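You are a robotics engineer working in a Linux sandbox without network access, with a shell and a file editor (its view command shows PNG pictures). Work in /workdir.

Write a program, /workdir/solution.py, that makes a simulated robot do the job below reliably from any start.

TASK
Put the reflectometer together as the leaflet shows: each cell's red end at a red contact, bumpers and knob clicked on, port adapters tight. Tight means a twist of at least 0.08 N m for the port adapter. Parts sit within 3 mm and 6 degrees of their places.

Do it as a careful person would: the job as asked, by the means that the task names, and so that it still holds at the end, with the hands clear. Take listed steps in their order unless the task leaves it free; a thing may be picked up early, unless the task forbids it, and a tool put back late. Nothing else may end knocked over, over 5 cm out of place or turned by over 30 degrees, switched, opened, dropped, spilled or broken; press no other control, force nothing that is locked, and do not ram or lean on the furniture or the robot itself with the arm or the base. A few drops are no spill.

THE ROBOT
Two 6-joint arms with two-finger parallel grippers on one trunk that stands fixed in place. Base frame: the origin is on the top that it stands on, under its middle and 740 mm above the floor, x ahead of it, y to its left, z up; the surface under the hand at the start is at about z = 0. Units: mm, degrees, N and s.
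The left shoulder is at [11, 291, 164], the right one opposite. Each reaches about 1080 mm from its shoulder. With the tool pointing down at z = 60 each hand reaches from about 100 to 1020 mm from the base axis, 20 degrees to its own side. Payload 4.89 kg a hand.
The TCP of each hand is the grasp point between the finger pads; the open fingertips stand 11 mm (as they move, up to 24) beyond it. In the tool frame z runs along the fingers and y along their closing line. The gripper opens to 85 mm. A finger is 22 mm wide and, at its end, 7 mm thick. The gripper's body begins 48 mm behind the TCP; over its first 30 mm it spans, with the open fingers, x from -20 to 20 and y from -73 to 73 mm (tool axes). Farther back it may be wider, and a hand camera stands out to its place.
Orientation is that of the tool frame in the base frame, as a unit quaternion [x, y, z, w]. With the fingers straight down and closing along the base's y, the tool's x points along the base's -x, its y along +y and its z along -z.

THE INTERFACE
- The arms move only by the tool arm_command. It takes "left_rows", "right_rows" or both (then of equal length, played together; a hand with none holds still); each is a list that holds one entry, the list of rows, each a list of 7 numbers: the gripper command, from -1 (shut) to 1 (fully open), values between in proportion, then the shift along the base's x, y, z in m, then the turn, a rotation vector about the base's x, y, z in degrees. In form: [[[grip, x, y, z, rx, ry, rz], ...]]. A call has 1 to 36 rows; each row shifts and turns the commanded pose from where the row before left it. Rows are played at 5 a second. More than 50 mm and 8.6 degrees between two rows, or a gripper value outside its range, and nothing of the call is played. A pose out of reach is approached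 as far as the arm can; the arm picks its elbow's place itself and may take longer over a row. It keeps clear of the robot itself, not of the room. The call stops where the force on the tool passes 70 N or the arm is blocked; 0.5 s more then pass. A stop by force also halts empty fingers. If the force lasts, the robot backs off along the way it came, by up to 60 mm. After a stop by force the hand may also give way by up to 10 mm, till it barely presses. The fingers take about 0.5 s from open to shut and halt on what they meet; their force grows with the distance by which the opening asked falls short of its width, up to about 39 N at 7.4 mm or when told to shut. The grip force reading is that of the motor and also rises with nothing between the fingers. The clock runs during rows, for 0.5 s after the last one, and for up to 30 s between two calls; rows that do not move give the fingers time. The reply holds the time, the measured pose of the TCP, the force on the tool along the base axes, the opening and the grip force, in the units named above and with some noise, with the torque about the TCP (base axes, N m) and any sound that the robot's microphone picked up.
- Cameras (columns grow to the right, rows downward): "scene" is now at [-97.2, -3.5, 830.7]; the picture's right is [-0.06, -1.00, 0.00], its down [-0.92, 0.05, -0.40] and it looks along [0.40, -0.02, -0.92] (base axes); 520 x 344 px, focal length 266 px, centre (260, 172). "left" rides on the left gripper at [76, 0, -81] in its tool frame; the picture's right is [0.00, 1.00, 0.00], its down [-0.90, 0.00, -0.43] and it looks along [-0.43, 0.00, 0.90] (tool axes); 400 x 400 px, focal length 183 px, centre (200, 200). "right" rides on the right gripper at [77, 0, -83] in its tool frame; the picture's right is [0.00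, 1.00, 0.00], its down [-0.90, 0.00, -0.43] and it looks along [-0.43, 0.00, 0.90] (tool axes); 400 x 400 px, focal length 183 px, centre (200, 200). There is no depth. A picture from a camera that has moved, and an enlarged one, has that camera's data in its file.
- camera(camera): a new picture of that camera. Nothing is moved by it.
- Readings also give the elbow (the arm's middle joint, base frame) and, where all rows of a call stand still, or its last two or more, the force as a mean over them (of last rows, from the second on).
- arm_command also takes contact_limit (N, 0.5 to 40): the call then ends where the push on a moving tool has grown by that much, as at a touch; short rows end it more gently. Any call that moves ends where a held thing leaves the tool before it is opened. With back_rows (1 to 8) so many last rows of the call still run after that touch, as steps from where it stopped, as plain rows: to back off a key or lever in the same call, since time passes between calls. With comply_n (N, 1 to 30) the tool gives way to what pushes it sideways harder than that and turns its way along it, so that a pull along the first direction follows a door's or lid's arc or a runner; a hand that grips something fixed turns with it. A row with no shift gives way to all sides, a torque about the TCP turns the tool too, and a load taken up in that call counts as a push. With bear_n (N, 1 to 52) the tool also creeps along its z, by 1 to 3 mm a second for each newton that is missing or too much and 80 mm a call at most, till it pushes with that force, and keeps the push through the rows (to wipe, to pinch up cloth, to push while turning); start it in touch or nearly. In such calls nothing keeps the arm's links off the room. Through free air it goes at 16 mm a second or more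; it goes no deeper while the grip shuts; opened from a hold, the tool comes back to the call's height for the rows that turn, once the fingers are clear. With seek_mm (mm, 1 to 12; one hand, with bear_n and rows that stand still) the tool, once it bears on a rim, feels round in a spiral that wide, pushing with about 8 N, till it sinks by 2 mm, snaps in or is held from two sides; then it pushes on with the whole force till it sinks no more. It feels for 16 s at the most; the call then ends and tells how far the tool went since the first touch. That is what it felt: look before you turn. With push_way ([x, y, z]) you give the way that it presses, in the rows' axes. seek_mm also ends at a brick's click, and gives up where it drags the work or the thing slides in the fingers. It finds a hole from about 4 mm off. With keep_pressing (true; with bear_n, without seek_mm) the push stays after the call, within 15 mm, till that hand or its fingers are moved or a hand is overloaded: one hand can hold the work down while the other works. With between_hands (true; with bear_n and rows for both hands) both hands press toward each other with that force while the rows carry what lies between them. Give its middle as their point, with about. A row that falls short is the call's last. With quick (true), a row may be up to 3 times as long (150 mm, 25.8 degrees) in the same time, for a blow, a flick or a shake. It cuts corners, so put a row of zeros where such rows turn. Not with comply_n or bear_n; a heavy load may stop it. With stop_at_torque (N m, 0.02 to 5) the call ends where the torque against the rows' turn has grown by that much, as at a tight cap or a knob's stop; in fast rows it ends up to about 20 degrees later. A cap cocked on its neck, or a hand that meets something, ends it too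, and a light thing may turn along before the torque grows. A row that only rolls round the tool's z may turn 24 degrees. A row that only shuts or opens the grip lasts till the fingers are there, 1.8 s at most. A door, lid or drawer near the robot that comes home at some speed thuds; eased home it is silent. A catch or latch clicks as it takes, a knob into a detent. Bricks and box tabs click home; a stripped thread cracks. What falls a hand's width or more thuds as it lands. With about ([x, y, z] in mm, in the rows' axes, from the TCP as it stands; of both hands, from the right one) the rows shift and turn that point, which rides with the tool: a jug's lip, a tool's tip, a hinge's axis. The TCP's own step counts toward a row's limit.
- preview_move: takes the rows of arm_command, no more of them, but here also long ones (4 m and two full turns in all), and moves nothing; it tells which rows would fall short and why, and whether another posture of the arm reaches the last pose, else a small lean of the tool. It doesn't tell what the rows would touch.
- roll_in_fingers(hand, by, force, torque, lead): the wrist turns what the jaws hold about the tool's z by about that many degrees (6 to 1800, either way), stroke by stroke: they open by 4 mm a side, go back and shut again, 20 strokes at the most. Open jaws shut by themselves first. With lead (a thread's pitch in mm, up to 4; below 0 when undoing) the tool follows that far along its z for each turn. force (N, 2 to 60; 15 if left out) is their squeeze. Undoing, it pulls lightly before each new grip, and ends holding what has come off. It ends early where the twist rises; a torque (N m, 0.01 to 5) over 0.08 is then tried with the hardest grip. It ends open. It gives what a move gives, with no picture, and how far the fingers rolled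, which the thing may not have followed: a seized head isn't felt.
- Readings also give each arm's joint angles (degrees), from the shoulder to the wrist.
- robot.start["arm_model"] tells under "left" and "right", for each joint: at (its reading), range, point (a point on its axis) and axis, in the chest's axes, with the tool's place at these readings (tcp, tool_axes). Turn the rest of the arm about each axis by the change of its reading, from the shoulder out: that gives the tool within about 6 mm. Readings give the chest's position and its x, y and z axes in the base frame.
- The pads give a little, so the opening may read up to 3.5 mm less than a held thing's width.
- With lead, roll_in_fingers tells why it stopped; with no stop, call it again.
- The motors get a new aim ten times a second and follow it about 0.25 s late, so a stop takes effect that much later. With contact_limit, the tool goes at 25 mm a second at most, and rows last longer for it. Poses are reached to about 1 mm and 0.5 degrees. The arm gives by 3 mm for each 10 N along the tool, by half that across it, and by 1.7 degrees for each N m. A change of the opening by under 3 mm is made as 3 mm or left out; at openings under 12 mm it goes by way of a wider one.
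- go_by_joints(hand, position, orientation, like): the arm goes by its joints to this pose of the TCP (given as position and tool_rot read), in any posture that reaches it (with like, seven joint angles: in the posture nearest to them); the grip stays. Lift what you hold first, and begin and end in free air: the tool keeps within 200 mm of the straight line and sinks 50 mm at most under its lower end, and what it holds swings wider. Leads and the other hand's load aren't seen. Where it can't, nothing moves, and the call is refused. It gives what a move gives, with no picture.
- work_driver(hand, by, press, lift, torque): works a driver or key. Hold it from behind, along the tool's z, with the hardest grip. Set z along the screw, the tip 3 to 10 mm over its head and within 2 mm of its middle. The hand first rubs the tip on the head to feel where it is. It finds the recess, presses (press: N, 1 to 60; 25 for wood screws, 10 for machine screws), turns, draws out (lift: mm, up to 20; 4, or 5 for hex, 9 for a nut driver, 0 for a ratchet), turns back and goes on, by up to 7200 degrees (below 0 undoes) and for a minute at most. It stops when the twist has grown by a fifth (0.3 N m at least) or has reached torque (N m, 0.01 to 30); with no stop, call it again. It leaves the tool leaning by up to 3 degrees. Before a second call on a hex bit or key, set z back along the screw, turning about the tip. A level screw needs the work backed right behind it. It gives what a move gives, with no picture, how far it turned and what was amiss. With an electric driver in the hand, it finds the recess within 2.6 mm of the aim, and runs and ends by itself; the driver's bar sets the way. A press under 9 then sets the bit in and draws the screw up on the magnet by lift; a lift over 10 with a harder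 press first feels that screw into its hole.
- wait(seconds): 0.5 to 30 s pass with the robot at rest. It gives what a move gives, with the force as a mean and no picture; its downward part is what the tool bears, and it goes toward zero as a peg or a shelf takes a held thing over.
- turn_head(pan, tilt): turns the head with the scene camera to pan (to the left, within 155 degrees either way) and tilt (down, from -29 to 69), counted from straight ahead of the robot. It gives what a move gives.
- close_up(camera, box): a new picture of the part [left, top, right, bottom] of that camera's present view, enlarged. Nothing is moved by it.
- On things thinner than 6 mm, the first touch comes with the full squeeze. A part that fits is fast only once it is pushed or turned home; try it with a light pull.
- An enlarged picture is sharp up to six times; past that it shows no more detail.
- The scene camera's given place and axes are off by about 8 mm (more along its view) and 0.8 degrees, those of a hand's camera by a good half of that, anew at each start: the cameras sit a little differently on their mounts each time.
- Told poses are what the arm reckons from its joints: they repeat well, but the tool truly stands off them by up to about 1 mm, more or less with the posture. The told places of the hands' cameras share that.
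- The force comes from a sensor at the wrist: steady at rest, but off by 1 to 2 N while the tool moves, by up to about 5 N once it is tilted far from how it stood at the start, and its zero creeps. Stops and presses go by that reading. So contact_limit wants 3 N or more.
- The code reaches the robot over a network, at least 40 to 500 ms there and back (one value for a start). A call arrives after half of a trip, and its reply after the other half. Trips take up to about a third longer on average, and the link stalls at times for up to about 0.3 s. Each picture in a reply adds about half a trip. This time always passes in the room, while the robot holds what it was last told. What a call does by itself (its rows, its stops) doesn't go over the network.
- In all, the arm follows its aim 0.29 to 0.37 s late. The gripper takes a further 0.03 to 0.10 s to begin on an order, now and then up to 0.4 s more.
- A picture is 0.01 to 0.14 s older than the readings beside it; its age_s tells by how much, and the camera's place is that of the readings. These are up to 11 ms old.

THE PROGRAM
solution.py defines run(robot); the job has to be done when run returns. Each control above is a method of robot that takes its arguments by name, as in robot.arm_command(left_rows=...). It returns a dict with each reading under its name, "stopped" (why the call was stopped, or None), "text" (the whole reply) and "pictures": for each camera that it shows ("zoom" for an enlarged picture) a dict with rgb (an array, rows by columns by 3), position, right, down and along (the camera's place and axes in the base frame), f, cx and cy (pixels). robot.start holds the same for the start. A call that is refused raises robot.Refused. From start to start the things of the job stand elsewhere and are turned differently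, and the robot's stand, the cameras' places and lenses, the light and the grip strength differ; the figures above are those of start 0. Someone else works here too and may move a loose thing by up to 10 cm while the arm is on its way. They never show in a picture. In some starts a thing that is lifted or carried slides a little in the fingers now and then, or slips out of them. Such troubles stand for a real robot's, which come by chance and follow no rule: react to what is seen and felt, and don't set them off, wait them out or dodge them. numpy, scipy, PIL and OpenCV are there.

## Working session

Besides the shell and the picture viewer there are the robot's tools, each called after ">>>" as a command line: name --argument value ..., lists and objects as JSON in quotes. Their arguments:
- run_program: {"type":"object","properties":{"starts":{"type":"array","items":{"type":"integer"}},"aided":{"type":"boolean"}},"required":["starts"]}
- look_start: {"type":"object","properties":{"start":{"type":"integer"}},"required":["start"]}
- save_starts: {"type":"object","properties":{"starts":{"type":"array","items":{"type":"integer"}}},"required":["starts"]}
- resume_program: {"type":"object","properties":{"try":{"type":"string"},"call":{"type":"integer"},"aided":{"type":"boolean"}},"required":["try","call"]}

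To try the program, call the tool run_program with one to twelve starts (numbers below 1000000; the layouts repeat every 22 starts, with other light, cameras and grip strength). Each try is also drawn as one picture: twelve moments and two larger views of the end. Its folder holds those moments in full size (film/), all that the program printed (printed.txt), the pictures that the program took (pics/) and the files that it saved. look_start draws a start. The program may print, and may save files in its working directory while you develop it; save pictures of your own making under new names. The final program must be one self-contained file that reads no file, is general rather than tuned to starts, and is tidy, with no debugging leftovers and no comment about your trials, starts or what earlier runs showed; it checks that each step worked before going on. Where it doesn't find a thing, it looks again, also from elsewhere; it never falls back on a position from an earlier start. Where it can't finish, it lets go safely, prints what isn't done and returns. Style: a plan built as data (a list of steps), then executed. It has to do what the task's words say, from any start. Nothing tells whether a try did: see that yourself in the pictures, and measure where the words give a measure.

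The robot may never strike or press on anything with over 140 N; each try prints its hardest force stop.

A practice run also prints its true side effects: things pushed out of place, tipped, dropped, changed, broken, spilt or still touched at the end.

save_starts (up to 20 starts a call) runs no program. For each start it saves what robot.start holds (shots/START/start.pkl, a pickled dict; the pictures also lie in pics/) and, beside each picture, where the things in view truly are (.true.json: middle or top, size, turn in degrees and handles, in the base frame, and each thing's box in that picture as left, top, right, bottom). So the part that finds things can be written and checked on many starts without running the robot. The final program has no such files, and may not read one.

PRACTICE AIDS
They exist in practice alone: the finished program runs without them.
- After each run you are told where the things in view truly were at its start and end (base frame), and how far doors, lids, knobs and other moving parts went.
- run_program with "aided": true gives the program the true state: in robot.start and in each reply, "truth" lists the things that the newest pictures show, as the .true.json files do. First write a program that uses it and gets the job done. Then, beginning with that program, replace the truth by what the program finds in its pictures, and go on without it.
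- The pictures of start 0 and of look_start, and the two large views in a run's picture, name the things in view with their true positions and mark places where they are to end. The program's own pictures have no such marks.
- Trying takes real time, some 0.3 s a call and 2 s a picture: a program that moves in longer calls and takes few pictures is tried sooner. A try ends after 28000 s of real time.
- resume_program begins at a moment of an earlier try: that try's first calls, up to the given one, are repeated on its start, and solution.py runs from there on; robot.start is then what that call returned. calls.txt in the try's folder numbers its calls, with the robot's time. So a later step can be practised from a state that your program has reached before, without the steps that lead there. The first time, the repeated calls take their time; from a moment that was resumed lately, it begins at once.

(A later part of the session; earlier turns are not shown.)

```bash
cd /workdir && cat src/60_job*
```

```text
# --------------------------------------------------------------------------- the job

ATTEMPTS = 14
# The arm ignores very small steps, so exact poses are always approached along these offsets.
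RUN_UP = [(4, -4, 8), (2, -2, 8), (0, 0, 6), (0, 0, 3), (0, 0, 1.5), (0, 0, 0), (0, 0, 0)]
TIGHT = 0.14


class Job:
    """Carries out the steps of the plan."""

    def __init__(self, robot):
        self.rig = Rig(robot)
        self.bench = Bench(self.rig.arms)
        self.planner = Planner(self.rig, self.bench)
        self.scout = Scout(self.rig, self.bench, self.planner)

    # ---- taking a part and letting it go

    def take(self, thing, step, detour):
        """Looks at a thing from close by and picks it up; gives the pick that was used."""
        planner, view, looked_from = self.planner, None, None
        thing.tries += 1
        for _ in range(12):
            picks = planner.picks(thing, step, detour)
            if not picks:
                break
            pick = picks[0]
            arm, tool = pick.arm, thing.pose @ pick.grasp
            note("pick", thing.kind.name, thing.pose, arm.name, pick.grip, "lie", thing.kind.part.lies.index(thing.kind), pick.direct, pick.cost, arm.posture(tool), "room", planner.room(arm, tool))  #DEV
            arm.set_opening(pick.grip.width + 9)
            lookout = [planner.lookout(arm, tool, thing)] * (looked_from is not arm)
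            if not planner.allows(arm, *lookout, planner.backed_off(tool), tool):
                continue
            if lookout:
                planner.travel(arm, *lookout)
                view, looked_from = self.scout.sight(arm, thing), arm
                continue
            planner.failures.append((arm, tool))
            planner.travel(arm, planner.backed_off(tool))
            self.scout.sight_again(arm, thing, view)
            self.close_on(thing, pick)
            planner.failures.pop()
            return pick
        raise Setback(f"no hand can get at the {thing.kind.name}")

    def close_on(self, thing, pick):
        arm, tool = pick.arm, thing.pose @ pick.grasp
        if not (arm.creep(tool @ at(z=-28), 5, 5) and arm.creep(tool, 3, 4)):
            raise Setback(f"the fingers met something on their way down to the {thing.kind.name}")
        opening = arm.jaws(0)
        if not -4.5 < opening - pick.grip.width < 2:
            arm.jaws(max(opening, pick.grip.width) + 9)
            raise Setback(f"the fingers shut to {opening} mm on the {thing.kind.name}")
        self.bench.loose.remove(thing)
        short = (inv(arm.pose) @ tool)[:3, 3] * [1, 0, 1]
        arm.held, arm.hold, arm.width = pick.kind, at(*short) @ pick.hold, pick.grip.width

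    def let_go(self, arm, spare=4.5):
        """Opens the fingers and lifts the hand; gives the thing that was left behind."""
        thing, arm.held = arm.load, None
        self.bench.loose.append(thing)
        arm.jaws(max(arm.width + spare, arm.reading("opening")))
        arm.go(self.planner.backed_off(arm.aim), pace=25)
        return thing

    def bring(self, arm, options):
        """The first of (cost, place) options that the robot agrees the arm can bring its load to."""
        for _, place in options[:10]:
            tool = place @ inv(arm.hold)
            if self.planner.allows(arm, self.planner.hover(tool, arm.held, arm.hold), tool):
                return place
        raise Setback(f"the {arm.name} hand cannot bring the {arm.held.name} there")

    def hover_over(self, arm, place):
        self.planner.travel(arm, self.planner.hover(place @ inv(arm.hold), arm.held, arm.hold))

    def set_down(self, arm, step):
        """Puts what an arm holds on a free place, from where it can be taken better."""
        place = self.bring(arm, self.planner.clearing(arm, step))
        note("set down at", place)  #DEV
        self.hover_over(arm, place)
        self.scout.find_hold(arm)
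        self.hover_over(arm, place)
        tool = place @ inv(arm.hold)
        if arm.creep(shifted(tool, UP * 5), 5, 5):
            arm.creep(shifted(tool, -UP * 3), 1.2, 3)
        if (arm.pose - tool)[2, 3] > 9:
            self.planner.failures.append((arm, tool))
            raise Setback(f"something is in the way where the {arm.held.name} was to be set down")
        self.let_go(arm, 8)

    # ---- putting a part in its seat

    def settle(self, arm, goal):
        """Brings the tool from above to a pose in free air as exactly as it goes; tells whether it got there."""
        trim = np.zeros(3)
        if not arm.creep(shifted(goal, RUN_UP[0]), 5, 5):
            return False
        for _ in range(3):
            if not arm.play([shifted(goal, trim + offset) for offset in RUN_UP], contact_limit=5):
                return False
            miss = (goal - arm.pose)[:3, 3] * [1, 1, 0]
            note("trim", miss, spin_of(goal @ inv(arm.pose)))  #DEV
            if norm(miss) < 0.35:
                break
            trim += 0.8 * miss
        return True

    def line_up(self, arm, step, turn):
        """Holds the part over its seat and measures both; gives the tool's pose with the part seated."""
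        def seat():
            return self.bench.seat_of(step) @ turn

        self.hover_over(arm, self.planner.beside(arm, seat()) if arm.held is FRONT else seat())
        self.scout.find_work(arm)
        self.hover_over(arm, seat())
        self.scout.find_hold(arm)
        self.hover_over(arm, seat())
        return seat() @ inv(arm.hold)

    def lower(self, arm, step, goal, may_seek):
        """Lowers the held part until it rests, feeling round on a rim if it may; tells whether it is deep enough."""
        def proud():
            return (arm.pose - goal)[2, 3] - step.rest

        allowed = min((step.depth - step.rest) / 2, 2.4)
        if (self.settle(arm, shifted(goal, UP * (step.depth + 2.5)))
                and arm.creep(shifted(arm.aim, -UP * (step.depth + 8)), 1.2, 4)):
            note("proud", -9.9)  #DEV
            return False
        note("proud", proud(), (arm.pose - goal)[:2, 3])  #DEV
        if may_seek and allowed < proud() < step.depth + 5:
            sank = "sank" in (arm.bear(7, 2, seek_mm=5)["stopped"] or "")
            allowed += 2 * (sank and not step.kind.period)
            note("sought", proud(), sank, (arm.pose - goal)[:2, 3])  #DEV
        return proud() < allowed

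    def insert(self, arm, step):
        """Puts the held part into its seat; tells whether it came to rest there, level and deep enough."""
        kind, bench = arm.held, self.bench
        options = self.planner.deliveries(arm, arm.load, arm.hold, arm.width, bench.seats_of(step))
        turn = inv(bench.seat_of(step)) @ self.bring(arm, options)
        for trial in range(3):
            goal = self.line_up(arm, step, turn)
            if self.lower(arm, step, goal, trial > 0 or not kind.period):
                if kind.period:
                    self.scout.find_hold(arm)
                note("misfit", np.array(bench.misfit(step, arm.load.pose)))  #DEV
                if bench.misfit(step, arm.load.pose)[2] < (2.5 if kind.period and kind is not CELL else 5):
                    return True
        self.planner.failures.append((arm, goal))
        return False

    # ---- making a part fast

    def feel(self, step, thing):
        """Touches the top of a part in its seat with the shut fingertips; gives the arm and the seated tool's pose."""
        top = self.bench.seat_of(step) @ at(z=thing.kind.size[2] + tip_reach(0))
        arm, tool = self.planner.easiest([top @ at(yaw=yaw) @ DOWN for yaw in range(0, 360, 15)], 0,
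                                         self.bench.near(thing.pose, thing.kind, thing))
        self.planner.travel(arm, self.planner.backed_off(tool))
        arm.jaws(0)
        if arm.creep(shifted(tool, UP * 6), 4, 4):
            arm.creep(shifted(tool, -UP * 4), 1.2, 4)
        note("felt", (arm.pose - tool)[:3, 3])  #DEV
        return arm, tool

    def click(self, step, thing):
        """Presses a part home."""
        arm, home = self.feel(step, thing)
        for force in (30, 42):
            if not -2.5 < (arm.pose - home)[2, 3] < step.rest + 2.5:
                break
            heard = arm.bear(force, 6).get("heard")
            arm.play([shifted(home, UP * 5)] * 2)
            arm.creep(shifted(home, -UP * 4), 1.2, 4)
            note("pressed", heard, (arm.pose - home)[:3, 3])  #DEV
            if (arm.pose - home)[2, 3] < (2.0 if heard else 1.2 if force > 30 else -np.inf):
                return
        raise Setback(f"the {thing.kind.name} has not clicked on")

    def screw(self, step, thing):
        """Turns a part that sits on its thread until it is tight."""
        grip, seat = thing.kind.grips[0], self.bench.seat_of(step)
        tools = [shifted(seat, [*(thing.pose - seat)[:2, 3], step.rest]) @ grasp_pose(thing.kind, grip, yaw)
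                 for yaw in range(0, 360, 15)]
        arm, tool = self.planner.easiest(tools, grip.width + 9, self.bench.near(thing.pose, thing.kind, thing))
        arm.set_opening(grip.width + 9)
        self.planner.travel(arm, self.planner.backed_off(tool))
        if not (self.settle(arm, shifted(tool, UP * 18)) and arm.creep(shifted(arm.aim, -UP * 18), 3, 4)):
            raise Setback(f"the fingers met something on their way down to the {thing.kind.name}")
        for _ in range(3):
            reply = arm.yielding("roll_in_fingers", hand=arm.name, by=1080, force=20, torque=TIGHT, lead=1)
            note("rolled", reply["text"][:300].replace("\n", " | "))  #DEV
            if "rose to the torque" in reply["text"]:
                arm, home = self.feel(step, thing)
                if abs((arm.pose - home)[2, 3]) < 1.8:
                    return
                break
        raise Setback(f"the {thing.kind.name} has not come tight")

    # ---- a whole step

    def choose(self, step, last_known):
        """The loose part to use for a step; one that has got lost is looked for first."""
        def candidates():
            return [thing for thing in bench.loose if thing.kind.part is step.kind]

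        bench = self.bench
        if last_known is not None or not candidates():
            self.scout.search(step.kind, last_known)
        return min(candidates(), key=lambda thing: (not bench.is_at_seat(step, thing), thing.tries // 3,
                                                    not thing.seen_close, norm((thing.pose - bench.work.pose)[:2, 3])))

    def attempt(self, step, last_known, detour, regrip):
        """Takes a step on from wherever its part is; tells whether the step is done."""
        if not all(arm.calibrated for arm in self.rig.arms):
            self.scout.survey()
        arm = next((arm for arm in self.rig.arms if arm.held), None)
        if arm is None:
            thing = self.choose(step, last_known)
            if thing.seen_close and self.bench.is_at_seat(step, thing):
                return self.finish(step, thing)
            pick = self.take(thing, step, detour)
            arm, regrip = pick.arm, not pick.direct
        if regrip or arm.held is not step.kind or not self.insert(arm, step):
            self.set_down(arm, step)
            return False
        if step.finish == "screw":
            arm.yielding("roll_in_fingers", hand=arm.name, by=300, force=20, lead=1)
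        thing = self.let_go(arm)
        self.scout.check_seat(arm, step, thing)
        return self.finish(step, thing)

    def finish(self, step, thing):
        """Makes a part that lies in its seat fast. A large one may have hidden things where it lay."""
        if step.finish:
            getattr(self, step.finish)(step, thing)
        self.bench.fit(step, thing)
        if thing.kind.large:
            with contextlib.suppress(Setback):
                self.scout.survey()
        return True

    def perform(self, step):
        """Tries a step until it is done, and tells whether it is."""
        last_known, troubles = None, 0
        self.planner.failures = []
        for count in range(ATTEMPTS):
            try:
                if self.attempt(step, last_known, 14 + 10 * count, troubles > 1):
                    return True
                last_known, troubles = None, 0
            except Setback as setback:
                print(f"Trying again: {setback}.")
                note("SETBACK", setback)  #DEV
                last_known = setback.point if isinstance(setback, Lost) else None
                troubles = troubles + 1 if any(arm.held for arm in self.rig.arms) else 0
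        return False

    def stand_clear(self, step):
        """Sets down whatever is still held and takes both hands away."""
        for arm in self.rig.arms:
            for _ in range(3):
                with contextlib.suppress(Setback):
                    if arm.held:
                        self.set_down(arm, step)
                    self.planner.park(arm)


def run(robot):
    robot = Spy(robot)  #DEV
    job, steps = Job(robot), list(PLAN)
    steps = steps[restore(job):]  #DEV
    while steps and job.perform(steps[0]):
        steps.pop(0)
        checkpoint(job, steps)  #DEV
    job.stand_clear((steps or PLAN)[0])
    last_look(job)  #DEV
    print("Not fitted: " + ", ".join(step.kind.name for step in steps) if steps else "The reflectometer is together.")
```

```bash
cd /workdir && cat src/58_scout.py
```

```text
# --------------------------------------------------------------------------- looking

class Scout:
    """Keeps the bench's list of things true, with the cameras of the head and of the hands."""

    def __init__(self, rig, bench, planner):
        self.rig, self.bench, self.planner, self.phantoms = rig, bench, planner, []

    def list_loose(self, chart):
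        """Lists what a chart shows of the things that are missing, and stands those on a holder on its floor."""
        bench = self.bench
        for kind in LOOSE:
            if bench.missing(kind) > 0:
                found = [thing for thing in find_loose(chart, kind, bench.things) if thing.count_in(self.phantoms) < 2]
                bench.loose += found[:bench.missing(kind)]
        for thing, holder in itertools.product(bench.loose, repeat=2):
            if holder.kind in (TRAY, STAND) and thing.kind.radius < 40:
                floor = holder.kind.solids[0].points.max(0)
                if np.all(abs((inv(holder.pose) @ thing.pose)[:2, 3]) < floor[:2]):
                    sight = chart.view.eye - thing.pose[:3, 3]
                    thing.pose = shifted(thing.pose, sight * (floor[2] - thing.pose[2, 3]) / sight[2])

    def survey(self):
        """Finds everything anew with the head's camera, the arms out of its way."""
        rig, bench = self.rig, self.bench
        for arm in sorted(rig.arms, key=lambda each: each.aim[2, 3]):
            self.planner.park(arm)
        rig.call("turn_head", pan=0, tilt=64)
        view = rig.overview()
        kind = bench.work.kind if bench.work else BACK
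        leaflet, shell = find_leaflet(view), find_shell(Chart(view, WORK_AREA), kind, bench.work)
        note("survey", leaflet, shell)  #DEV
        if leaflet is None or shell is None:
            raise Setback("the leaflet and the back shell were not both found")
        bench.leaflet, bench.work = Thing(LEAFLET, leaflet), Thing(kind, at(*shell[:2, 3], 0, yaw_of(shell)))
        if not all(arm.calibrated for arm in rig.arms):
            for arm in reversed(rig.arms):
                self.calibrate(arm)
            rig.mount = inv(view.told) @ bench.work.pose @ inv(shell) @ view.pose
            view.set_mount(rig.mount)
            leaflet = find_leaflet(view)
            if leaflet is not None:
                bench.leaflet.pose = leaflet
        earlier, bench.loose = bench.loose, []
        self.list_loose(Chart(view, bench.leaflet.pose[:2, 3] + BEFORE_LEAFLET))
        for thing in earlier:
            if bench.missing(thing.kind.part) > 0 and not thing.count_in(bench.loose):
                bench.loose.append(thing)
        note("missing", [(k.name, bench.missing(k)) for k in LOOSE if bench.missing(k)])  #DEV

    def calibrate(self, arm):
        """Finds how a hand's camera sits on its mount, by looking at the back shell from three sides."""
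        work, views, poses = self.bench.work, [], []
        arm.mount = np.eye(4)
        heading = arm.posture(shifted(DOWN, work.pose[:3, 3]))[0]
        for roll, height in ((-105, 130), (0, 180), (105, 130)):
            tool = at(*work.pose[:2, 3], height, heading + roll * arm.side) @ at(x=30) @ DOWN
            self.planner.travel(arm, max((shifted(tool, [x, 0, 0]) for x in (0, 25, 50, 75)),
                                         key=lambda each: min(self.planner.room(arm, each), 35)))
            views.append(arm.look(work.cloud, 20))
            pose, _ = sweep(views[-1], work.kind.solids, poses[-1] if poses else work.pose, (), 40, 3, 18)
            pose, merit = confirm(views[-1], work.kind, pose, (), True)
            note("calibration view", pose, merit)  #DEV
            if merit < 0.4:
                raise Setback(f"the {arm.name} camera did not find the back shell")
            poses.append(pose)
        system = np.vstack([np.c_[-view.pose[:3, :3], np.eye(3)[:, :2]] for view in views])
        *shift, x, y = np.linalg.lstsq(system, np.concatenate([pose[:3, 3] for pose in poses]), rcond=None)[0]
        for view in views:
            view.set_mount(at(*shift))
        pose = at(x, y, 0, yaw_of(poses[1]))
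        for reach in (3.0, 1.5):
            pose, support, _, mount = fit(views, work.kind.solids, pose, reach=reach, mount_freedom=(5, 5, 5, 1, 1, 1))
        note("calibrated", arm.name, pose, support, mount[:3, 3], spin_of(mount))  #DEV
        if support < 0.6:
            raise Setback(f"the {arm.name} camera's views of the back shell disagree")
        work.pose, arm.mount, arm.calibrated = pose, mount, True

    def look_round(self, point, part):
        """Looks down on the bench round a point with a hand's camera, and closely at what might be the part."""
        tools = [at(point[0] + back, point[1], 210, yaw) @ at(x=30) @ DOWN for yaw in range(0, 360, 30)
                 for back in ([-60] if point[0] > 400 else [0, 90] if point[0] < 250 else [0])]
        arm, tool = self.planner.easiest(tools, 85, self.bench.obstacles(above=100))
        arm.set_opening(85)
        self.planner.travel(arm, tool)
        view = arm.look([(point[0] + x, point[1] + y, 0) for x, y in corners_of(130, 130)])
        chart, things = Chart(view, np.add(point[:2], [[-200], [200]])), self.bench.things
        spots = [thing.pose[:3, 3] for thing in find_loose(chart, part, things)] + chart.strangers(part, things)
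        note("spots", *spots)  #DEV
        for index, spot in enumerate(spots[:4]):
            if self.bench.missing(part) and all(norm((spot - other)[:2]) > 12 for other in spots[:index]):
                with contextlib.suppress(Setback):
                    self.examine(spot, part)

    def examine(self, point, part):
        """Looks at a point from two sides for a part that may lie there anyhow, and lists it."""
        bench, planner, views = self.bench, self.planner, []
        tools = [at(*point[:2], 10, yaw) @ frame(spin([0, lean, 0])) @ at(z=bench.ceiling + 20 + part.radius) @ DOWN
                 for yaw in range(0, 360, 20) for lean in (0, 30)]
        arm, tool = planner.easiest(tools, 85, bench.obstacles(above=60))
        arm.set_opening(85)
        for pose in (planner.lookout(arm, tool, Thing(part, at(*point))), tool):
            planner.travel(arm, pose)
            views.append(arm.look([point], part.radius + 28))
        thing = find_fallen(views, part, point, bench.bodies())
        if thing and gap(thing.kind.bounds * [0.6, 0.6, 1], thing.pose, bench.obstacles()) > -4 - 20 * part.large:
            thing.kind = right_way_up(views[0], thing)
            note("examined", part.name, part.lies.index(thing.kind), thing.pose); [show(v.badly_lit(point), thing.kind.solids, thing.pose) for v in views]  #DEV
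            thing.level(views[0].eye)
            bench.loose.append(thing)

    def search(self, part, point=None):
        """Looks for one more of a kind of part: round a point, with the head, then all over with the hands."""
        middle, missing = self.bench.leaflet.pose[1, 3], self.bench.missing(part)
        spots = [self.bench.work.pose[:3, 3]] + [(x, middle + y * way) for x, way in ((150, 1), (410, -1))
                                                 for y in range(-390, 391, 260)]
        looks = [functools.partial(self.look_round, point, part)] * (point is not None) + [self.survey]
        for look in looks + [functools.partial(self.look_round, spot, part) for spot in spots]:
            with contextlib.suppress(Setback):
                look()
            if self.bench.missing(part) < missing:
                return
        self.phantoms = []
        raise Setback(f"no {part.name} was found")

    def sight(self, arm, thing):
        """Measures a loose thing with a hand's camera, and gives the view."""
        kind, others = thing.kind, self.bench.bodies(thing)
        view = arm.look(thing.cloud, 16)
        view = view.badly_lit(thing.pose[:3, 3]) if thing.askew else view
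        pose, _ = sweep(view, kind.solids, thing.pose, others, 14, kind.period and 5, 12 * kind.large)
        pose, merit = confirm(view, kind, pose, others, kind.large or kind is CELL)
        note("sighted", kind.name, pose, merit, "off", (pose - thing.pose)[:3, 3]); show(view, kind.solids, pose, others)  #DEV
        if merit < 0.4 or right_way_up(view, Thing(kind, pose)) is not kind:
            self.bench.loose.remove(thing)
            self.phantoms.append(thing)
            raise Lost(f"the {kind.name} does not lie as it seemed to", thing.pose[:3, 3])
        thing.pose, thing.seen_close = pose, True
        return view

    def sight_again(self, arm, thing, first):
        """Checks from a second side that a thing still lies where a first view showed it, and finds its height."""
        kind, others = thing.kind, self.bench.bodies(thing)
        view = arm.look(thing.cloud, 8)
        view = view if first.well_lit else view.badly_lit(thing.pose[:3, 3])
        tilt = 4 if kind in (CELL, BOARD, FRONT) or thing.askew else 0
        pose = fit([first, view], kind.solids, thing.pose, others, kind.freedom((3, 3, 4), (tilt, tilt, 3)), 4).pose
        support = fit([view], kind.solids, pose, others, kind.freedom((0.3, 0.3, 0), (0, 0, 0.3)), 1.5).support
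        note("again", kind.name, pose, support, "off", (pose - thing.pose)[:3, 3]); show(view, kind.solids, pose, others)  #DEV
        if support < 0.3:
            raise Setback(f"the {kind.name} has moved")
        thing.pose = pose
        thing.level(first.eye)

    def find_work(self, arm):
        """Measures where the work stands; if it has been moved, finds it again."""
        work = self.bench.work
        view, others = arm.look(work.cloud, 5), self.bench.bodies(work) + ([arm.load.body] if arm.held else [])
        starts = [sweep(view, work.kind.solids, work.pose, others, *limits)[0] for limits in ((6, 2), (24, 5))]
        result = likeliest(fit([view], work.kind.solids, at(*pose[:2, 3], 0, yaw_of(pose)), others,
                               (5, 5, 0.3, 0.1, 0.1, 3)) for pose in starts)[0]
        note("work", result.pose, result.support, result.edges); show(view, work.kind.solids, result.pose, others)  #DEV
        if result.support < 0.32:
            self.planner.failures.append((arm, arm.aim))
            self.survey()
            raise Setback("the work was not where it had been")
        work.pose = at(*result.pose[:3, 3], yaw_of(result.pose))

    def find_hold(self, arm):
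        """Measures how the part sits in the fingers."""
        pads = at(z=tip_reach(arm.width) - 6)
        solids, others = [solid.moved(inv(pads) @ arm.hold) for solid in arm.held.solids], self.bench.bodies()
        pose, twist = arm.pose @ pads, float(arm.held.period > 0)
        view = arm.look(arm.load.cloud, 10).badly_lit(pose[:3, 3])
        best = fit([view], solids, pose, others, (0.8, 1, 0.4, 0.5 * twist, 2 * twist, twist))
        note("in hand", arm.held.name, best.support, best.edges, (inv(pose) @ best.pose)[:3, 3], spin_of(inv(pose) @ best.pose)); show(view, solids, best.pose, others)  #DEV
        if best.support < 0.7:
            slid = find_slid(view, solids, pose, others, twist)
            note("slid?", slid.support, slid.edges, (inv(pose) @ slid.pose)[:3, 3], spin_of(inv(pose) @ slid.pose)); show(view, solids, slid.pose, others)  #DEV
            best = slid if slid.support > max(best.support + 0.2, 0.5) else best
        if best.support > 0.35:
            arm.hold = inv(arm.pose) @ best.pose @ inv(pads) @ arm.hold

    def check_seat(self, arm, step, thing):
        """Makes sure that a thing which should lie in a step's seat is seen to do so."""
        self.find_work(arm)
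        kind, others = thing.kind, self.bench.bodies(thing)
        seat = min(self.bench.seats_of(step), key=lambda each: norm(spin_of(each @ inv(thing.pose)))) @ at(z=step.rest)
        view, freedom = arm.look(thing.cloud, 8), kind.freedom((2, 2, 0.2), (0.6, 0.6, 3))
        pose, support, _, _ = likeliest(fit([each], kind.solids, seat, others, freedom, 2.5)
                                        for each in (view, view.badly_lit(seat[:3, 3])))[0]
        aside, _, angle = self.bench.misfit(step, pose)
        note("inspect", kind.name, inv(seat) @ pose, support, "likeness", likeness(view, kind.solids, pose, others)); show(view, kind.solids, pose, others)  #DEV
        if support < 0.45 or likeness(view, kind.solids, pose, others) < 0.5 or aside > 2.6 or angle > 3:
            self.bench.loose.remove(thing)
            raise Lost(f"the {kind.name} does not seem to lie in its seat", seat[:3, 3])
        thing.pose = pose
```

```bash
cd /workdir && cat src/20_parts.py src/00_head.py
```

```text
# --------------------------------------------------------------------------- the parts

# Where the fingertips go in a part's frame, the yaw of the hand there, the width held and a penalty.
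Grip = namedtuple("Grip", "x y z yaw width cost", defaults=[0.0])


class Kind:
    """A kind of thing: its model with the origin under its middle, its colour and its grips.

    It looks the same after each turn by period degrees; 0 means that it is round.
    A part that lies on another face is a kind of its own, which a quarter turn takes toward upright.
    """

    def __init__(self, name, solids, tint, period, grips=(), count=1):
        self.name, self.solids, self.tint, self.period = name, solids, tint, period
        self.grips, self.count = grips, count
        self.cloud = np.vstack([solid.cloud() for solid in solids])
        self.bounds = np.array([[self.cloud.min(0), self.cloud.max(0)]])
        self.size = np.ptp(self.cloud, axis=0)
        self.radius = norm(self.cloud[:, :2], axis=1).max()
        self.large = self.radius > 80
        self.turns = np.array([name != "cell", 1, period > 0], float)
        self.part, self.lies, self.righted, self.twin = self, [self], None, None

    def freedom(self, shift, turn):
        return (*shift, *(self.turns * turn))

    def tilted(self, turn):
        """The pose that turns the thing about its middle."""
        return frame(spin(turn), UP * self.size[2] / 2) @ at(z=-self.size[2] / 2)

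    def tipped(self, axis, width):
        """Adds the way the part lies after a quarter turn about x or y, along which it has that width."""
        turn = at(z=(self.size[1 - axis] - self.size[2]) / 2) @ self.tilted(90 * np.eye(3)[axis])
        grips = [Grip(0, 0, 6, 90 * axis - 90, width), Grip(0, 0, 6, 90 * axis, self.size[2])]
        kind = Kind(self.name, [solid.moved(turn) for solid in self.solids], self.tint,
                    self.part.period if self.righted else 360, grips if self.part.period else grips[:1])
        kind.part, kind.righted, kind.turns = self.part, (self, turn), np.round(abs(turn[:3, :3]) @ self.turns)
        if self.righted:
            kind.twin, self.part.twin = self.part, kind
        self.part.lies.append(kind)
        return kind


POSTS = corners_of(98, 56)
BAYS = [(-66, 1), (-34, -1), (-2, 1)]
KEYS = {"green": (36, -6), "yellow": (64, -6), "blue": (36, -33), "red": (64, -33)}
PORTS = [(-56, 40), (-16, 40)]
SHAFT = (50, 27)


def back_shell():
    outer, inner = octagon(98, 56, 18), octagon(95, 53, 16.8)
    solids = [prism(inner, 0, 3, "black")]
    solids += [prism([outer[i - 1], outer[i], inner[i], inner[i - 1]], 0, 27, "black") for i in range(8)]
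    for x, y in POSTS:
        solids += [drum(x, y, 12, 0, 27, "orange"), *blunt(3, 27, 43, 44, 2.1, "chrome", x, y)]
    for x, y in corners_of(72, 44):
        solids += [drum(x, y, 4, 3, 24, "black"), drum(x, y, 1.7, 24, 31, "gilt", 1.1)]
    for x, red in BAYS:
        solids += [box(x, 35.2 * red, 14, 4, 3, 20, "red"), box(x, -35.2 * red, 14, 4, 3, 20, "chrome"),
                   patch(x, 22.6 * red, 7, 1.9, 3, "white"), patch(x, 22.6 * red, 1.9, 7, 3, "white"),
                   patch(x, -19.4 * red, 6.6, 3.3, 3, "white")]
        solids += [box(x + a, b, 3, 3, 3, 13, "black") for a, b in corners_of(11.1, 24)]
    return solids + fence(34, 0, 27, 61, 2.4, 3, 8, "grey") + fence(72, 0, 23, 39, 2.4, 3, 8, "grey")


def keypad_board():
    solids = [box(0, 0, 160, 100, 0, 2, "board"), *fence(-32, -4, 88.8, 56.8, 2.4, 2, 5, "white"),
              box(*SHAFT, 16, 16, 2, 11, "chrome"), drum(*SHAFT, 2.3, 11, 26.4, "gilt"),
              box(7, 41, 30, 14, 2, 12, "chrome")]
    solids += [disc(x, y, 2.6, 2, "hole") for x, y in corners_of(72, 44)]
    solids += [disc(*KEYS[colour], 10, 2, colour) for colour in ("green", "yellow", "red")]
    for x, y in KEYS.values():
        solids += blunt(2.5, 2, 7, 8, 1.8, "white", x, y)
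    chips = [(-44, 39, 14, 12), (-24, 39, 10, 10), (-50, -42, 14, 8), (-28, -42, 10, 8), (-8, -42, 14, 8)]
    return solids + [box(*chip, 2, 3.2, "black") for chip in chips]


def front_shell():
    solids = [prism(octagon(97.9, 55.9, 18.8), 0, 13, "teal"), patch(-32, -4, 81.7, 49.8, 13, "hole"),
              disc(*SHAFT, 4.4, 13, "hole"), box(-36, 40, 64, 20, 13, 23, "teal")]
    for x, y in POSTS:
        solids += [drum(x, y, 10.8, 0, 6, "teal"), disc(x, y, 4.35, 6, "hole")]
    solids += [disc(x, y, 8.1, 13, "hole") for x, y in KEYS.values()]
    return solids + [drum(x, y, 3.1, 23, 28.5, "chrome") for x, y in PORTS]


def cell():
    upright = [drum(0, 0, 9.2, -32.1, 19.1, "green"), drum(0, 0, 9.2, 19.1, 31.2, "red"),
               drum(0, 0, 7, -32.5, -32.1, "chrome"), drum(0, 0, 3, 31.2, 32.5, "chrome")]
    return [solid.moved(frame(spin([0, 90, 0]), (0, 0, 9.2))) for solid in upright]


def key_cap(colour):
    solids = [drum(0, 0, 8.7, 0, 2, colour, 9.2), *blunt(7.15, 2, 16.3, 18.8, 5.3, colour)]
    return Kind(colour + " key cap", solids, colour, 0, [Grip(0, 0, 6, 0, 14)])


def cell_tray():
    pegs = [box(x + a, b, 3, 3, 6, 16, "tray") for x in (-38, 0, 38) for a, b in corners_of(11.3, 24)]
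    return [box(0, 0, 126, 80, 0, 6, "tray"), *pegs]


BACK = Kind("back shell", back_shell(), "orange", 360)
CELL = Kind("cell", cell(), "green", 360,
            [*(Grip(x, 0, 4.5, 0, 18.4, abs(x) / 4) for x in (0, 7, -7)), Grip(0, 0, 3, 90, 65, 4)], 3)
LASER = Kind("laser module", [box(0, 0, 60.2, 26.2, 0, 16.8, "steel"), patch(0, 0, 52, 9, 16.8, "white")],
             "pale", 180, [Grip(0, 0, 7, 0, 26), Grip(0, 0, 7, 90, 60, 1)])
DETECTOR = Kind("detector module", [box(0, 0, 38.2, 22.2, 0, 16.8, "brass"), patch(0, 0, 30, 9, 16.8, "white")],
                "yellow pale", 180, [Grip(0, 0, 7, 0, 22), Grip(0, 0, 7, 90, 38)])
BOARD = Kind("keypad board", keypad_board(), "green", 360, [Grip(7, 41, 4, 90, 30)])
DISPLAY = Kind("display module", [box(0, 0, 88, 56, 0, 11, "steel"), patch(0, 0, 84, 52, 11, "glass")],
               "pale", 180, [Grip(0, 0, 4.5, 0, 56)])
CAPS = {colour: key_cap(colour) for colour in KEYS}
FRONT = Kind("front shell", front_shell(), "teal", 360, [Grip(-13, 40, 14.8, 0, 20)])
BUMPER = Kind("corner bumper", [*blunt(11.8, 0, 12.5, 15.7, 9.4, "orange"), disc(0, 0, 3.8, -0.05, "hole")],
              "orange", 0, [Grip(0, 0, 3, 0, 24)], 4)
ADAPTER = Kind("port adapter", [drum(0, 0, 9.5, 0, 12.2, "steel"), *blunt(5, 12.2, 18.4, 19.2, 4.4, "chrome"),
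                                disc(0, 0, 1.7, 19.2, "finger")], "pale", 0, [Grip(0, 0, 3, 0, 19.5)], 2)
KNOB = Kind("jog knob", [*blunt(11.8, 0, 12.5, 14.3, 10.4, "knob"), disc(0, 0, 3.2, -0.05, "hole")],
            "pale", 0, [Grip(0, 0, 3, 0, 23.6)])
TRAY = Kind("cell tray", cell_tray(), "bright warm", 180)
STAND = Kind("board rest", [box(0, 0, 124, 72, 0, 4, "tray"), *(box(x, 0, 8, 72, 4, 15, "tray") for x in (55.5, -55.5))],
             "bright warm", 180)
LEAFLET_SLOPE, LEAFLET_FACE = frame(spin([0, -60, 0])), np.array([[(0, -211, 0), (303, 211, 3)]])
LEAFLET_PICTURES = [(48, 105), (48, -105), *itertools.product((128, 215), (-152, -50, 50, 152))]
LEAFLET = Kind("leaflet", [box(151.5, 0, 303, 422, 0, 3, "tray").moved(LEAFLET_SLOPE)], "warm", 360)
LEAFLET.cloud = LEAFLET.cloud * [0.85, 1.07, 1.04] - [3, 0, 0]  # Its light easel gets a wider berth.
LOOSE = [FRONT, BOARD, CELL, TRAY, STAND, DISPLAY, LASER, DETECTOR, *CAPS.values(), BUMPER, ADAPTER, KNOB]

for _part in (LASER, DETECTOR, BUMPER, KNOB):
    _part.tipped(0, _part.grips[-1].width).tipped(0, _part.grips[-1].width)
for _part in (LASER, DETECTOR, ADAPTER, *CAPS.values()):
    _part.tipped(1, _part.grips[0].width)

# --------------------------------------------------------------------------- the plan

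# A part, the part that takes it, its seat on that, the depth of the fit (mm), how it is made fast
# and how far (mm) it stands proud of its seat until then.
Step = namedtuple("Step", "kind base seat depth finish rest", defaults=[None, 0.0])

PLAN = [
    *(Step(CELL, BACK, at(x, 0, 3, 90 * red), 17) for x, red in BAYS),
    Step(LASER, BACK, at(34, 0, 3, 90), 5),
    Step(DETECTOR, BACK, at(72, 0, 3, 90), 5),
    Step(BOARD, BACK, at(0, 0, 24), 7),
    *(Step(CAPS[colour], BOARD, at(*KEYS[colour], 2), 6) for colour in ("red", "blue", "yellow", "green")),
    Step(DISPLAY, BOARD, at(-32, -4, 2), 3),
    Step(FRONT, BACK, at(0, 0, 27), 17),
    *(Step(BUMPER, BACK, at(x, y, 33), 11, "click", 1.2) for x, y in POSTS),
    *(Step(ADAPTER, FRONT, at(x, y, 23), 5.5, "screw", 3.3) for x, y in PORTS),
    Step(KNOB, BOARD, at(*SHAFT, 17), 9.5, "click", 1.2),
]
"""Assembles the reflectometer as its leaflet shows."""

import contextlib
import copy
import functools
import itertools
import math
from collections import namedtuple
from dataclasses import dataclass

import cv2
import numpy as np
from numpy.linalg import norm
from scipy.spatial.transform import Rotation
```

```bash
cd /workdir && cat src/30_vision.py
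```

```text
# --------------------------------------------------------------------------- fitting models to pictures

def likeliest(options):
    """Sorts (something, merit, ...) options, the best first."""
    return sorted(options, key=lambda option: -option[1])


def features(rgb):
    """Brightness and two colour opponents, scaled so that shading counts for less than hue."""
    r, g, b = np.moveaxis(np.asarray(rgb, np.float32), -1, 0)
    level = np.maximum(np.maximum(r, g), b) + 25
    return np.stack([0.5 * np.log(level), (r - g) / level, ((r + g) / 2 - b) / level], -1)


class View:
    """A picture with its camera's pose, corrected by the error of the camera's mount."""

    def __init__(self, picture, mount, gain=1.0):
        left, _, right = np.linalg.svd(np.column_stack([picture[k] for k in ("right", "down", "along")]))
        self.told = frame(left @ right, picture["position"])
        self.focal, self.centre = picture["f"], np.array([picture["cx"], picture["cy"]]) - 0.5
        self.robot, self.well_lit = [], True
        rgb = np.asarray(picture["rgb"], np.float32)
        glare = np.clip((rgb.min(2, keepdims=True) - 215) / 30, 0, 1)
        gain = np.float32(gain)
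        self.set_colours(rgb * (gain + glare * (gain.max() - gain)))
        self.set_mount(mount)

    def set_colours(self, rgb):
        self.rgb, self.size = rgb, np.array(rgb.shape[1::-1])
        self.traits = features(cv2.GaussianBlur(rgb, (0, 0), 0.8))

    def set_mount(self, mount):
        self.pose = self.told @ mount
        self.eye = self.pose[:3, 3]

    def shrunk(self, factor):
        if factor < 1.2:
            return self
        small = copy.copy(self)
        small.set_colours(cv2.resize(self.rgb, None, fx=1 / factor, fy=1 / factor, interpolation=cv2.INTER_AREA))
        small.focal, small.centre = self.focal / factor, (self.centre + 0.5) / factor - 0.5
        return small

    def badly_lit(self, point, scale=3.5):
        """The view, at most so many pixels to the mm, for a thing whose edges may show with any contrast."""
        dim = copy.copy(self.shrunk(float(self.scale(point)) / scale))
        dim.well_lit = False
        return dim

    def unbounded(self):
        """The same camera with no edge to its picture and no robot in it, to count what could show."""
        wide = copy.copy(self)
        wide.centre, wide.size, wide.robot = self.centre + 1e4, self.size + 2e4, []
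        return wide

    def project(self, points):
        local = (np.asarray(points, float) - self.eye) @ self.pose[:3, :3]
        return local[..., :2] / np.maximum(local[..., 2:], 1.0) * self.focal + self.centre

    def scale(self, points):
        """Pixels for each mm at these points."""
        return self.focal / np.maximum((np.asarray(points, float) - self.eye) @ self.pose[:3, 2], 1.0)

    def rays(self, pixels):
        flat = (np.asarray(pixels, float) - self.centre) / self.focal
        return unit(np.concatenate([flat, np.ones_like(flat[..., :1])], -1)) @ self.pose[:3, :3].T

    def on_plane(self, pixels, z):
        rays = self.rays(pixels)
        return self.eye + rays * ((z - self.eye[2]) / np.minimum(rays[..., 2:], -1e-3))

    def inside(self, pixels, margin=0):
        return np.all((pixels >= margin) & (pixels <= self.size - 1 - margin), -1)


def sample(image, pixels):
    return cv2.remap(image, np.asarray(pixels, np.float32), None, cv2.INTER_LINEAR,
                     borderMode=cv2.BORDER_REPLICATE)


class Outline:
    """The edges of a posed model that a view should show, each with the contrast to be expected."""

    def __init__(self, view, solids, pose, others, palette=PAINT, most=1500):
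        eye = carry(inv(pose), view.eye)
        points, tangents = (np.vstack(each) for each in zip(*(solid.edges(eye) for solid in solids)))
        world = carry(pose, points)
        pixels, scale = view.project(world), view.scale(world)
        along = view.project(world + tangents @ pose[:3, :3].T) - pixels
        normals = unit(along[:, ::-1] * [1, -1])
        index = np.flatnonzero(view.inside(pixels, 4) & (norm(along, axis=1) > 0.25 * scale))
        aside = normals[index] * np.maximum(0.4 * scale[index], 0.8)[:, None]
        rays = view.rays(np.vstack([pixels[index] + aside, pixels[index] - aside]))
        depth, colour, owner, mirror = cast([(solids, pose), *others, *view.robot], view.eye, rays, palette)
        behind = depth.reshape(2, -1) - norm(world[index] - view.eye, axis=1)
        slack = 1.5 + 2.0 / scale[index]
        own = (owner.reshape(2, -1) == 0) & (abs(behind) < 2 * slack)
        free = own | (behind > -slack)
        sides = features(colour).reshape(2, -1, 3)
        contrast = sides[0] - sides[1]
        crease = own.all(0) & (norm(contrast[:, 1:], axis=1) < 0.2)
        rim = crease & (sides[..., 0].max(0) > 2.65)
        keep = own.any(0) & free.all(0) & (norm(contrast, axis=1) > 0.07)
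        keep &= rim | ~(mirror.reshape(2, -1).any(0) & view.well_lit)
        keep &= np.cumsum(keep) % (keep.sum() // most + 1) == 0
        self.view, self.index = view, index[keep]
        self.points, self.normals, self.scale = points[self.index], normals[self.index], scale[self.index]
        self.strength = np.minimum(norm(contrast, axis=1), np.where(~crease & view.well_lit, 0.45, 0.15))[keep]
        self.way = unit(contrast[keep]).astype(np.float32)

    def response(self, pixels, normals):
        """How much of the expected contrast shows at pixels (edges by trials by 2)."""
        def change_along(ways):
            return sample(self.view.traits, pixels + 1.5 * ways) - sample(self.view.traits, pixels - 1.5 * ways)

        change = change_along(normals)
        if not self.view.well_lit:
            sideways = change_along(normals[..., ::-1] * [1, -1])
            return (norm(change, axis=2) - norm(sideways, axis=2)) / self.strength[:, None]
        wanted = np.einsum("etc,ec->et", change, self.way)
        stray = np.sqrt(np.maximum(np.einsum("etc,etc->et", change, change) - wanted ** 2, 0))
        return (wanted - 0.4 * stray) / self.strength[:, None]

    def match(self, pose, reach):
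        """The pixel at which each edge is found within reach (mm), and whether it is."""
        pixels = self.view.project(carry(pose, self.points))
        span = np.maximum(reach * self.scale, 1.5)
        steps = np.arange(-math.ceil(2 * span.max()) - 3, math.ceil(2 * span.max()) + 4) / 2
        normals = self.normals[:, None]
        line = pixels[:, None] + steps[:, None] * normals
        response = self.response(line, normals)
        peak = (response >= np.roll(response, 1, 1)) & (response >= np.roll(response, -1, 1))
        away = abs(steps) / span[:, None]
        merit = np.where(peak & (away <= 1), np.minimum(response, 0.8) * (1 - 0.4 * away), 0)
        best, rows = merit.argmax(1), np.arange(len(pixels))
        found = (merit[rows, best] > 0) & (response[rows, best] > np.maximum(0.2, 0.025 / self.strength))
        slope = norm(sample(self.view.rgb, line + normals) - sample(self.view.rgb, line - normals), axis=-1)
        slope = slope * (abs(steps - steps[best][:, None]) <= 1.5)
        weight = np.maximum(slope - 0.6 * slope.max(1, keepdims=True), 0) + 1e-9
        return pixels + self.normals * (weight @ steps / weight.sum(1))[:, None], found

    def share_found(self, pose, reach):
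        return self.strength @ self.match(pose, reach)[1] / self.strength.sum() if len(self.points) else 0.0


def likeliest_outline(view, solids, pose, others, reach):
    outlines = [Outline(view, solids, pose, others, palette) for palette in palettes(solids)]
    return max(outlines, key=lambda each: each.share_found(pose, reach)) if outlines[1:] else outlines[0]


def steps_within(limit, stride):
    return np.arange(-int(limit / stride), int(limit / stride) + 1) * stride


def scan(view, solids, poses, shifts, others):
    """Of similar poses, each tried with all the shifts, the one where most edges show, and their share."""
    best = poses[len(poses) // 2], 0.0
    outlines = [Outline(view, solids, best[0], others, palette, 240) for palette in palettes(solids)]
    for outline, pose in itertools.product([each for each in outlines if len(each.points) >= 8], poses):
        pixels = view.project(carry(pose, outline.points)[:, None] + shifts)
        response = np.clip(outline.response(pixels, outline.normals[:, None]), -0.15, 0.7)
        share = outline.strength @ response / outline.strength.sum() / 0.7
        if share.max() > best[1]:
            best = shifted(pose, shifts[share.argmax()]), share.max()
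    return best


def sweep(view, solids, pose, others, reach, swing=0.0, rise=0.0):
    """The pose within reach (mm), swing (degrees of yaw) and rise (mm) where most edges show, and their share."""
    scale = float(view.scale(pose[:3, 3]))
    step = max(1.6 / scale, reach / 12)
    small, size = view.shrunk(step * scale / 1.6), max(norm(solid.points, axis=1).max() for solid in solids)
    toward = (view.eye - pose[:3, 3]) / max(view.eye[2] - pose[2, 3], 50)
    shifts = np.array([(x, y, 0) for x, y in itertools.product(steps_within(reach, step), repeat=2)
                       if math.hypot(x, y) <= reach + step / 2])
    lifts = steps_within(rise, 1.3 * step / size * max(view.eye[2] - pose[2, 3], 50))
    sectors = np.array_split(steps_within(swing, math.degrees(1.3 * step / size)), int(swing / 26) + 1)
    return likeliest(scan(small, solids, [frame(at(yaw=yaw) @ pose, pose[:3, 3] + lift * toward)
                                          for yaw in yaws for lift in lifts], shifts, others)
                     for yaws in sectors if len(yaws))[0]


def edge_equations(outline, pose, targets):
    """Distances (mm) from model edges to found ones, and their slopes by part pose and by mount."""
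    view = outline.view
    world = carry(pose, outline.points)
    local = carry(inv(view.pose), world)
    misses = np.sum((targets - view.project(world)) * outline.normals, 1) / outline.scale
    slope = np.c_[outline.normals, -np.sum(outline.normals * local[:, :2], 1) / local[:, 2]]
    own = slope @ view.pose[:3, :3].T @ pose[:3, :3]
    return misses, np.c_[own, np.radians(np.cross(outline.points, own)),
                         -slope, -np.radians(np.cross(local, slope))]


Fit = namedtuple("Fit", "pose support edges mount")
FLAT = (20, 20, 0, 0, 0, 20)


def fit(views, solids, pose, others=(), freedom=FLAT, reach=2.0, mount_freedom=(0,) * 6):
    """Fits a model to its edges in the views.

    The freedoms say how far (mm, degrees) the part's pose and the camera's mount may be off.
    The support is the share of the expected edges that show where the fitted model has them.
    """
    spread = np.array([*freedom, *mount_freedom], float)
    mount, moved = inv(views[0].told) @ views[0].pose, np.zeros(12)
    support, edges = 0.0, 0
    for searches in ((reach, 0.6 * reach), (0.4 * reach, 0.6)):
        outlines = [likeliest_outline(view, solids, pose, others, searches[0]) for view in views]
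        outlines = [o for o in outlines if len(o.points)]
        edges = sum(len(o.points) for o in outlines)
        if edges < 8:
            return Fit(pose, 0.0, edges, mount)
        strength = np.concatenate([o.strength for o in outlines])
        grain = np.concatenate([np.maximum(0.7 / o.scale, 0.25) for o in outlines])
        for search in searches:
            targets, found = zip(*(o.match(pose, search) for o in outlines))
            found = np.concatenate(found)
            for _ in range(4):
                parts = [edge_equations(o, pose, t) for o, t in zip(outlines, targets)]
                misses, slopes = (np.concatenate(each) for each in zip(*parts))
                limit = np.maximum(grain, 0.4 * search)
                weight = found * strength / (1 + (misses / limit) ** 2) ** 2 / grain ** 2
                slopes = slopes * spread
                step = np.linalg.solve(slopes.T @ (slopes * weight[:, None]) + np.eye(12),
                                       slopes.T @ (weight * misses) - moved)
                moved += step
                step *= spread
                pose = nudged(pose, step[:6])
                if any(mount_freedom):
                    mount = mount @ frame(spin(step[9:]), step[6:9])
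                    for view in views:
                        view.set_mount(mount)
        support = float(strength @ (found & (abs(misses) < 1.6 * grain)) / strength.sum())
    return Fit(pose, support, edges, mount)


def likeness(view, solids, pose, others):
    """The share of a posed model's visible surface that has the hue which the model gives it."""
    pixels = view.project(carry(pose, np.vstack([solid.points for solid in solids])))
    grid = np.stack(np.meshgrid(*np.linspace(pixels.min(0), pixels.max(0), 22).T), -1).reshape(-1, 2)
    grid = grid[view.inside(grid)]
    shares = [0.0]
    for palette in palettes(solids):
        _, colour, owner, mirror = cast([(solids, pose), *others, *view.robot], view.eye, view.rays(grid), palette)
        own = (owner == 0) & ~mirror
        if own.sum() >= 20:
            seen, due = sample(view.traits, grid[None, own])[0, :, 1:], features(colour[own])[:, 1:]
            shares.append(np.mean(norm(seen - due, axis=1) < 0.16 + np.minimum(0.7 * norm(due, axis=1), 0.3)))
    return float(max(shares))
```

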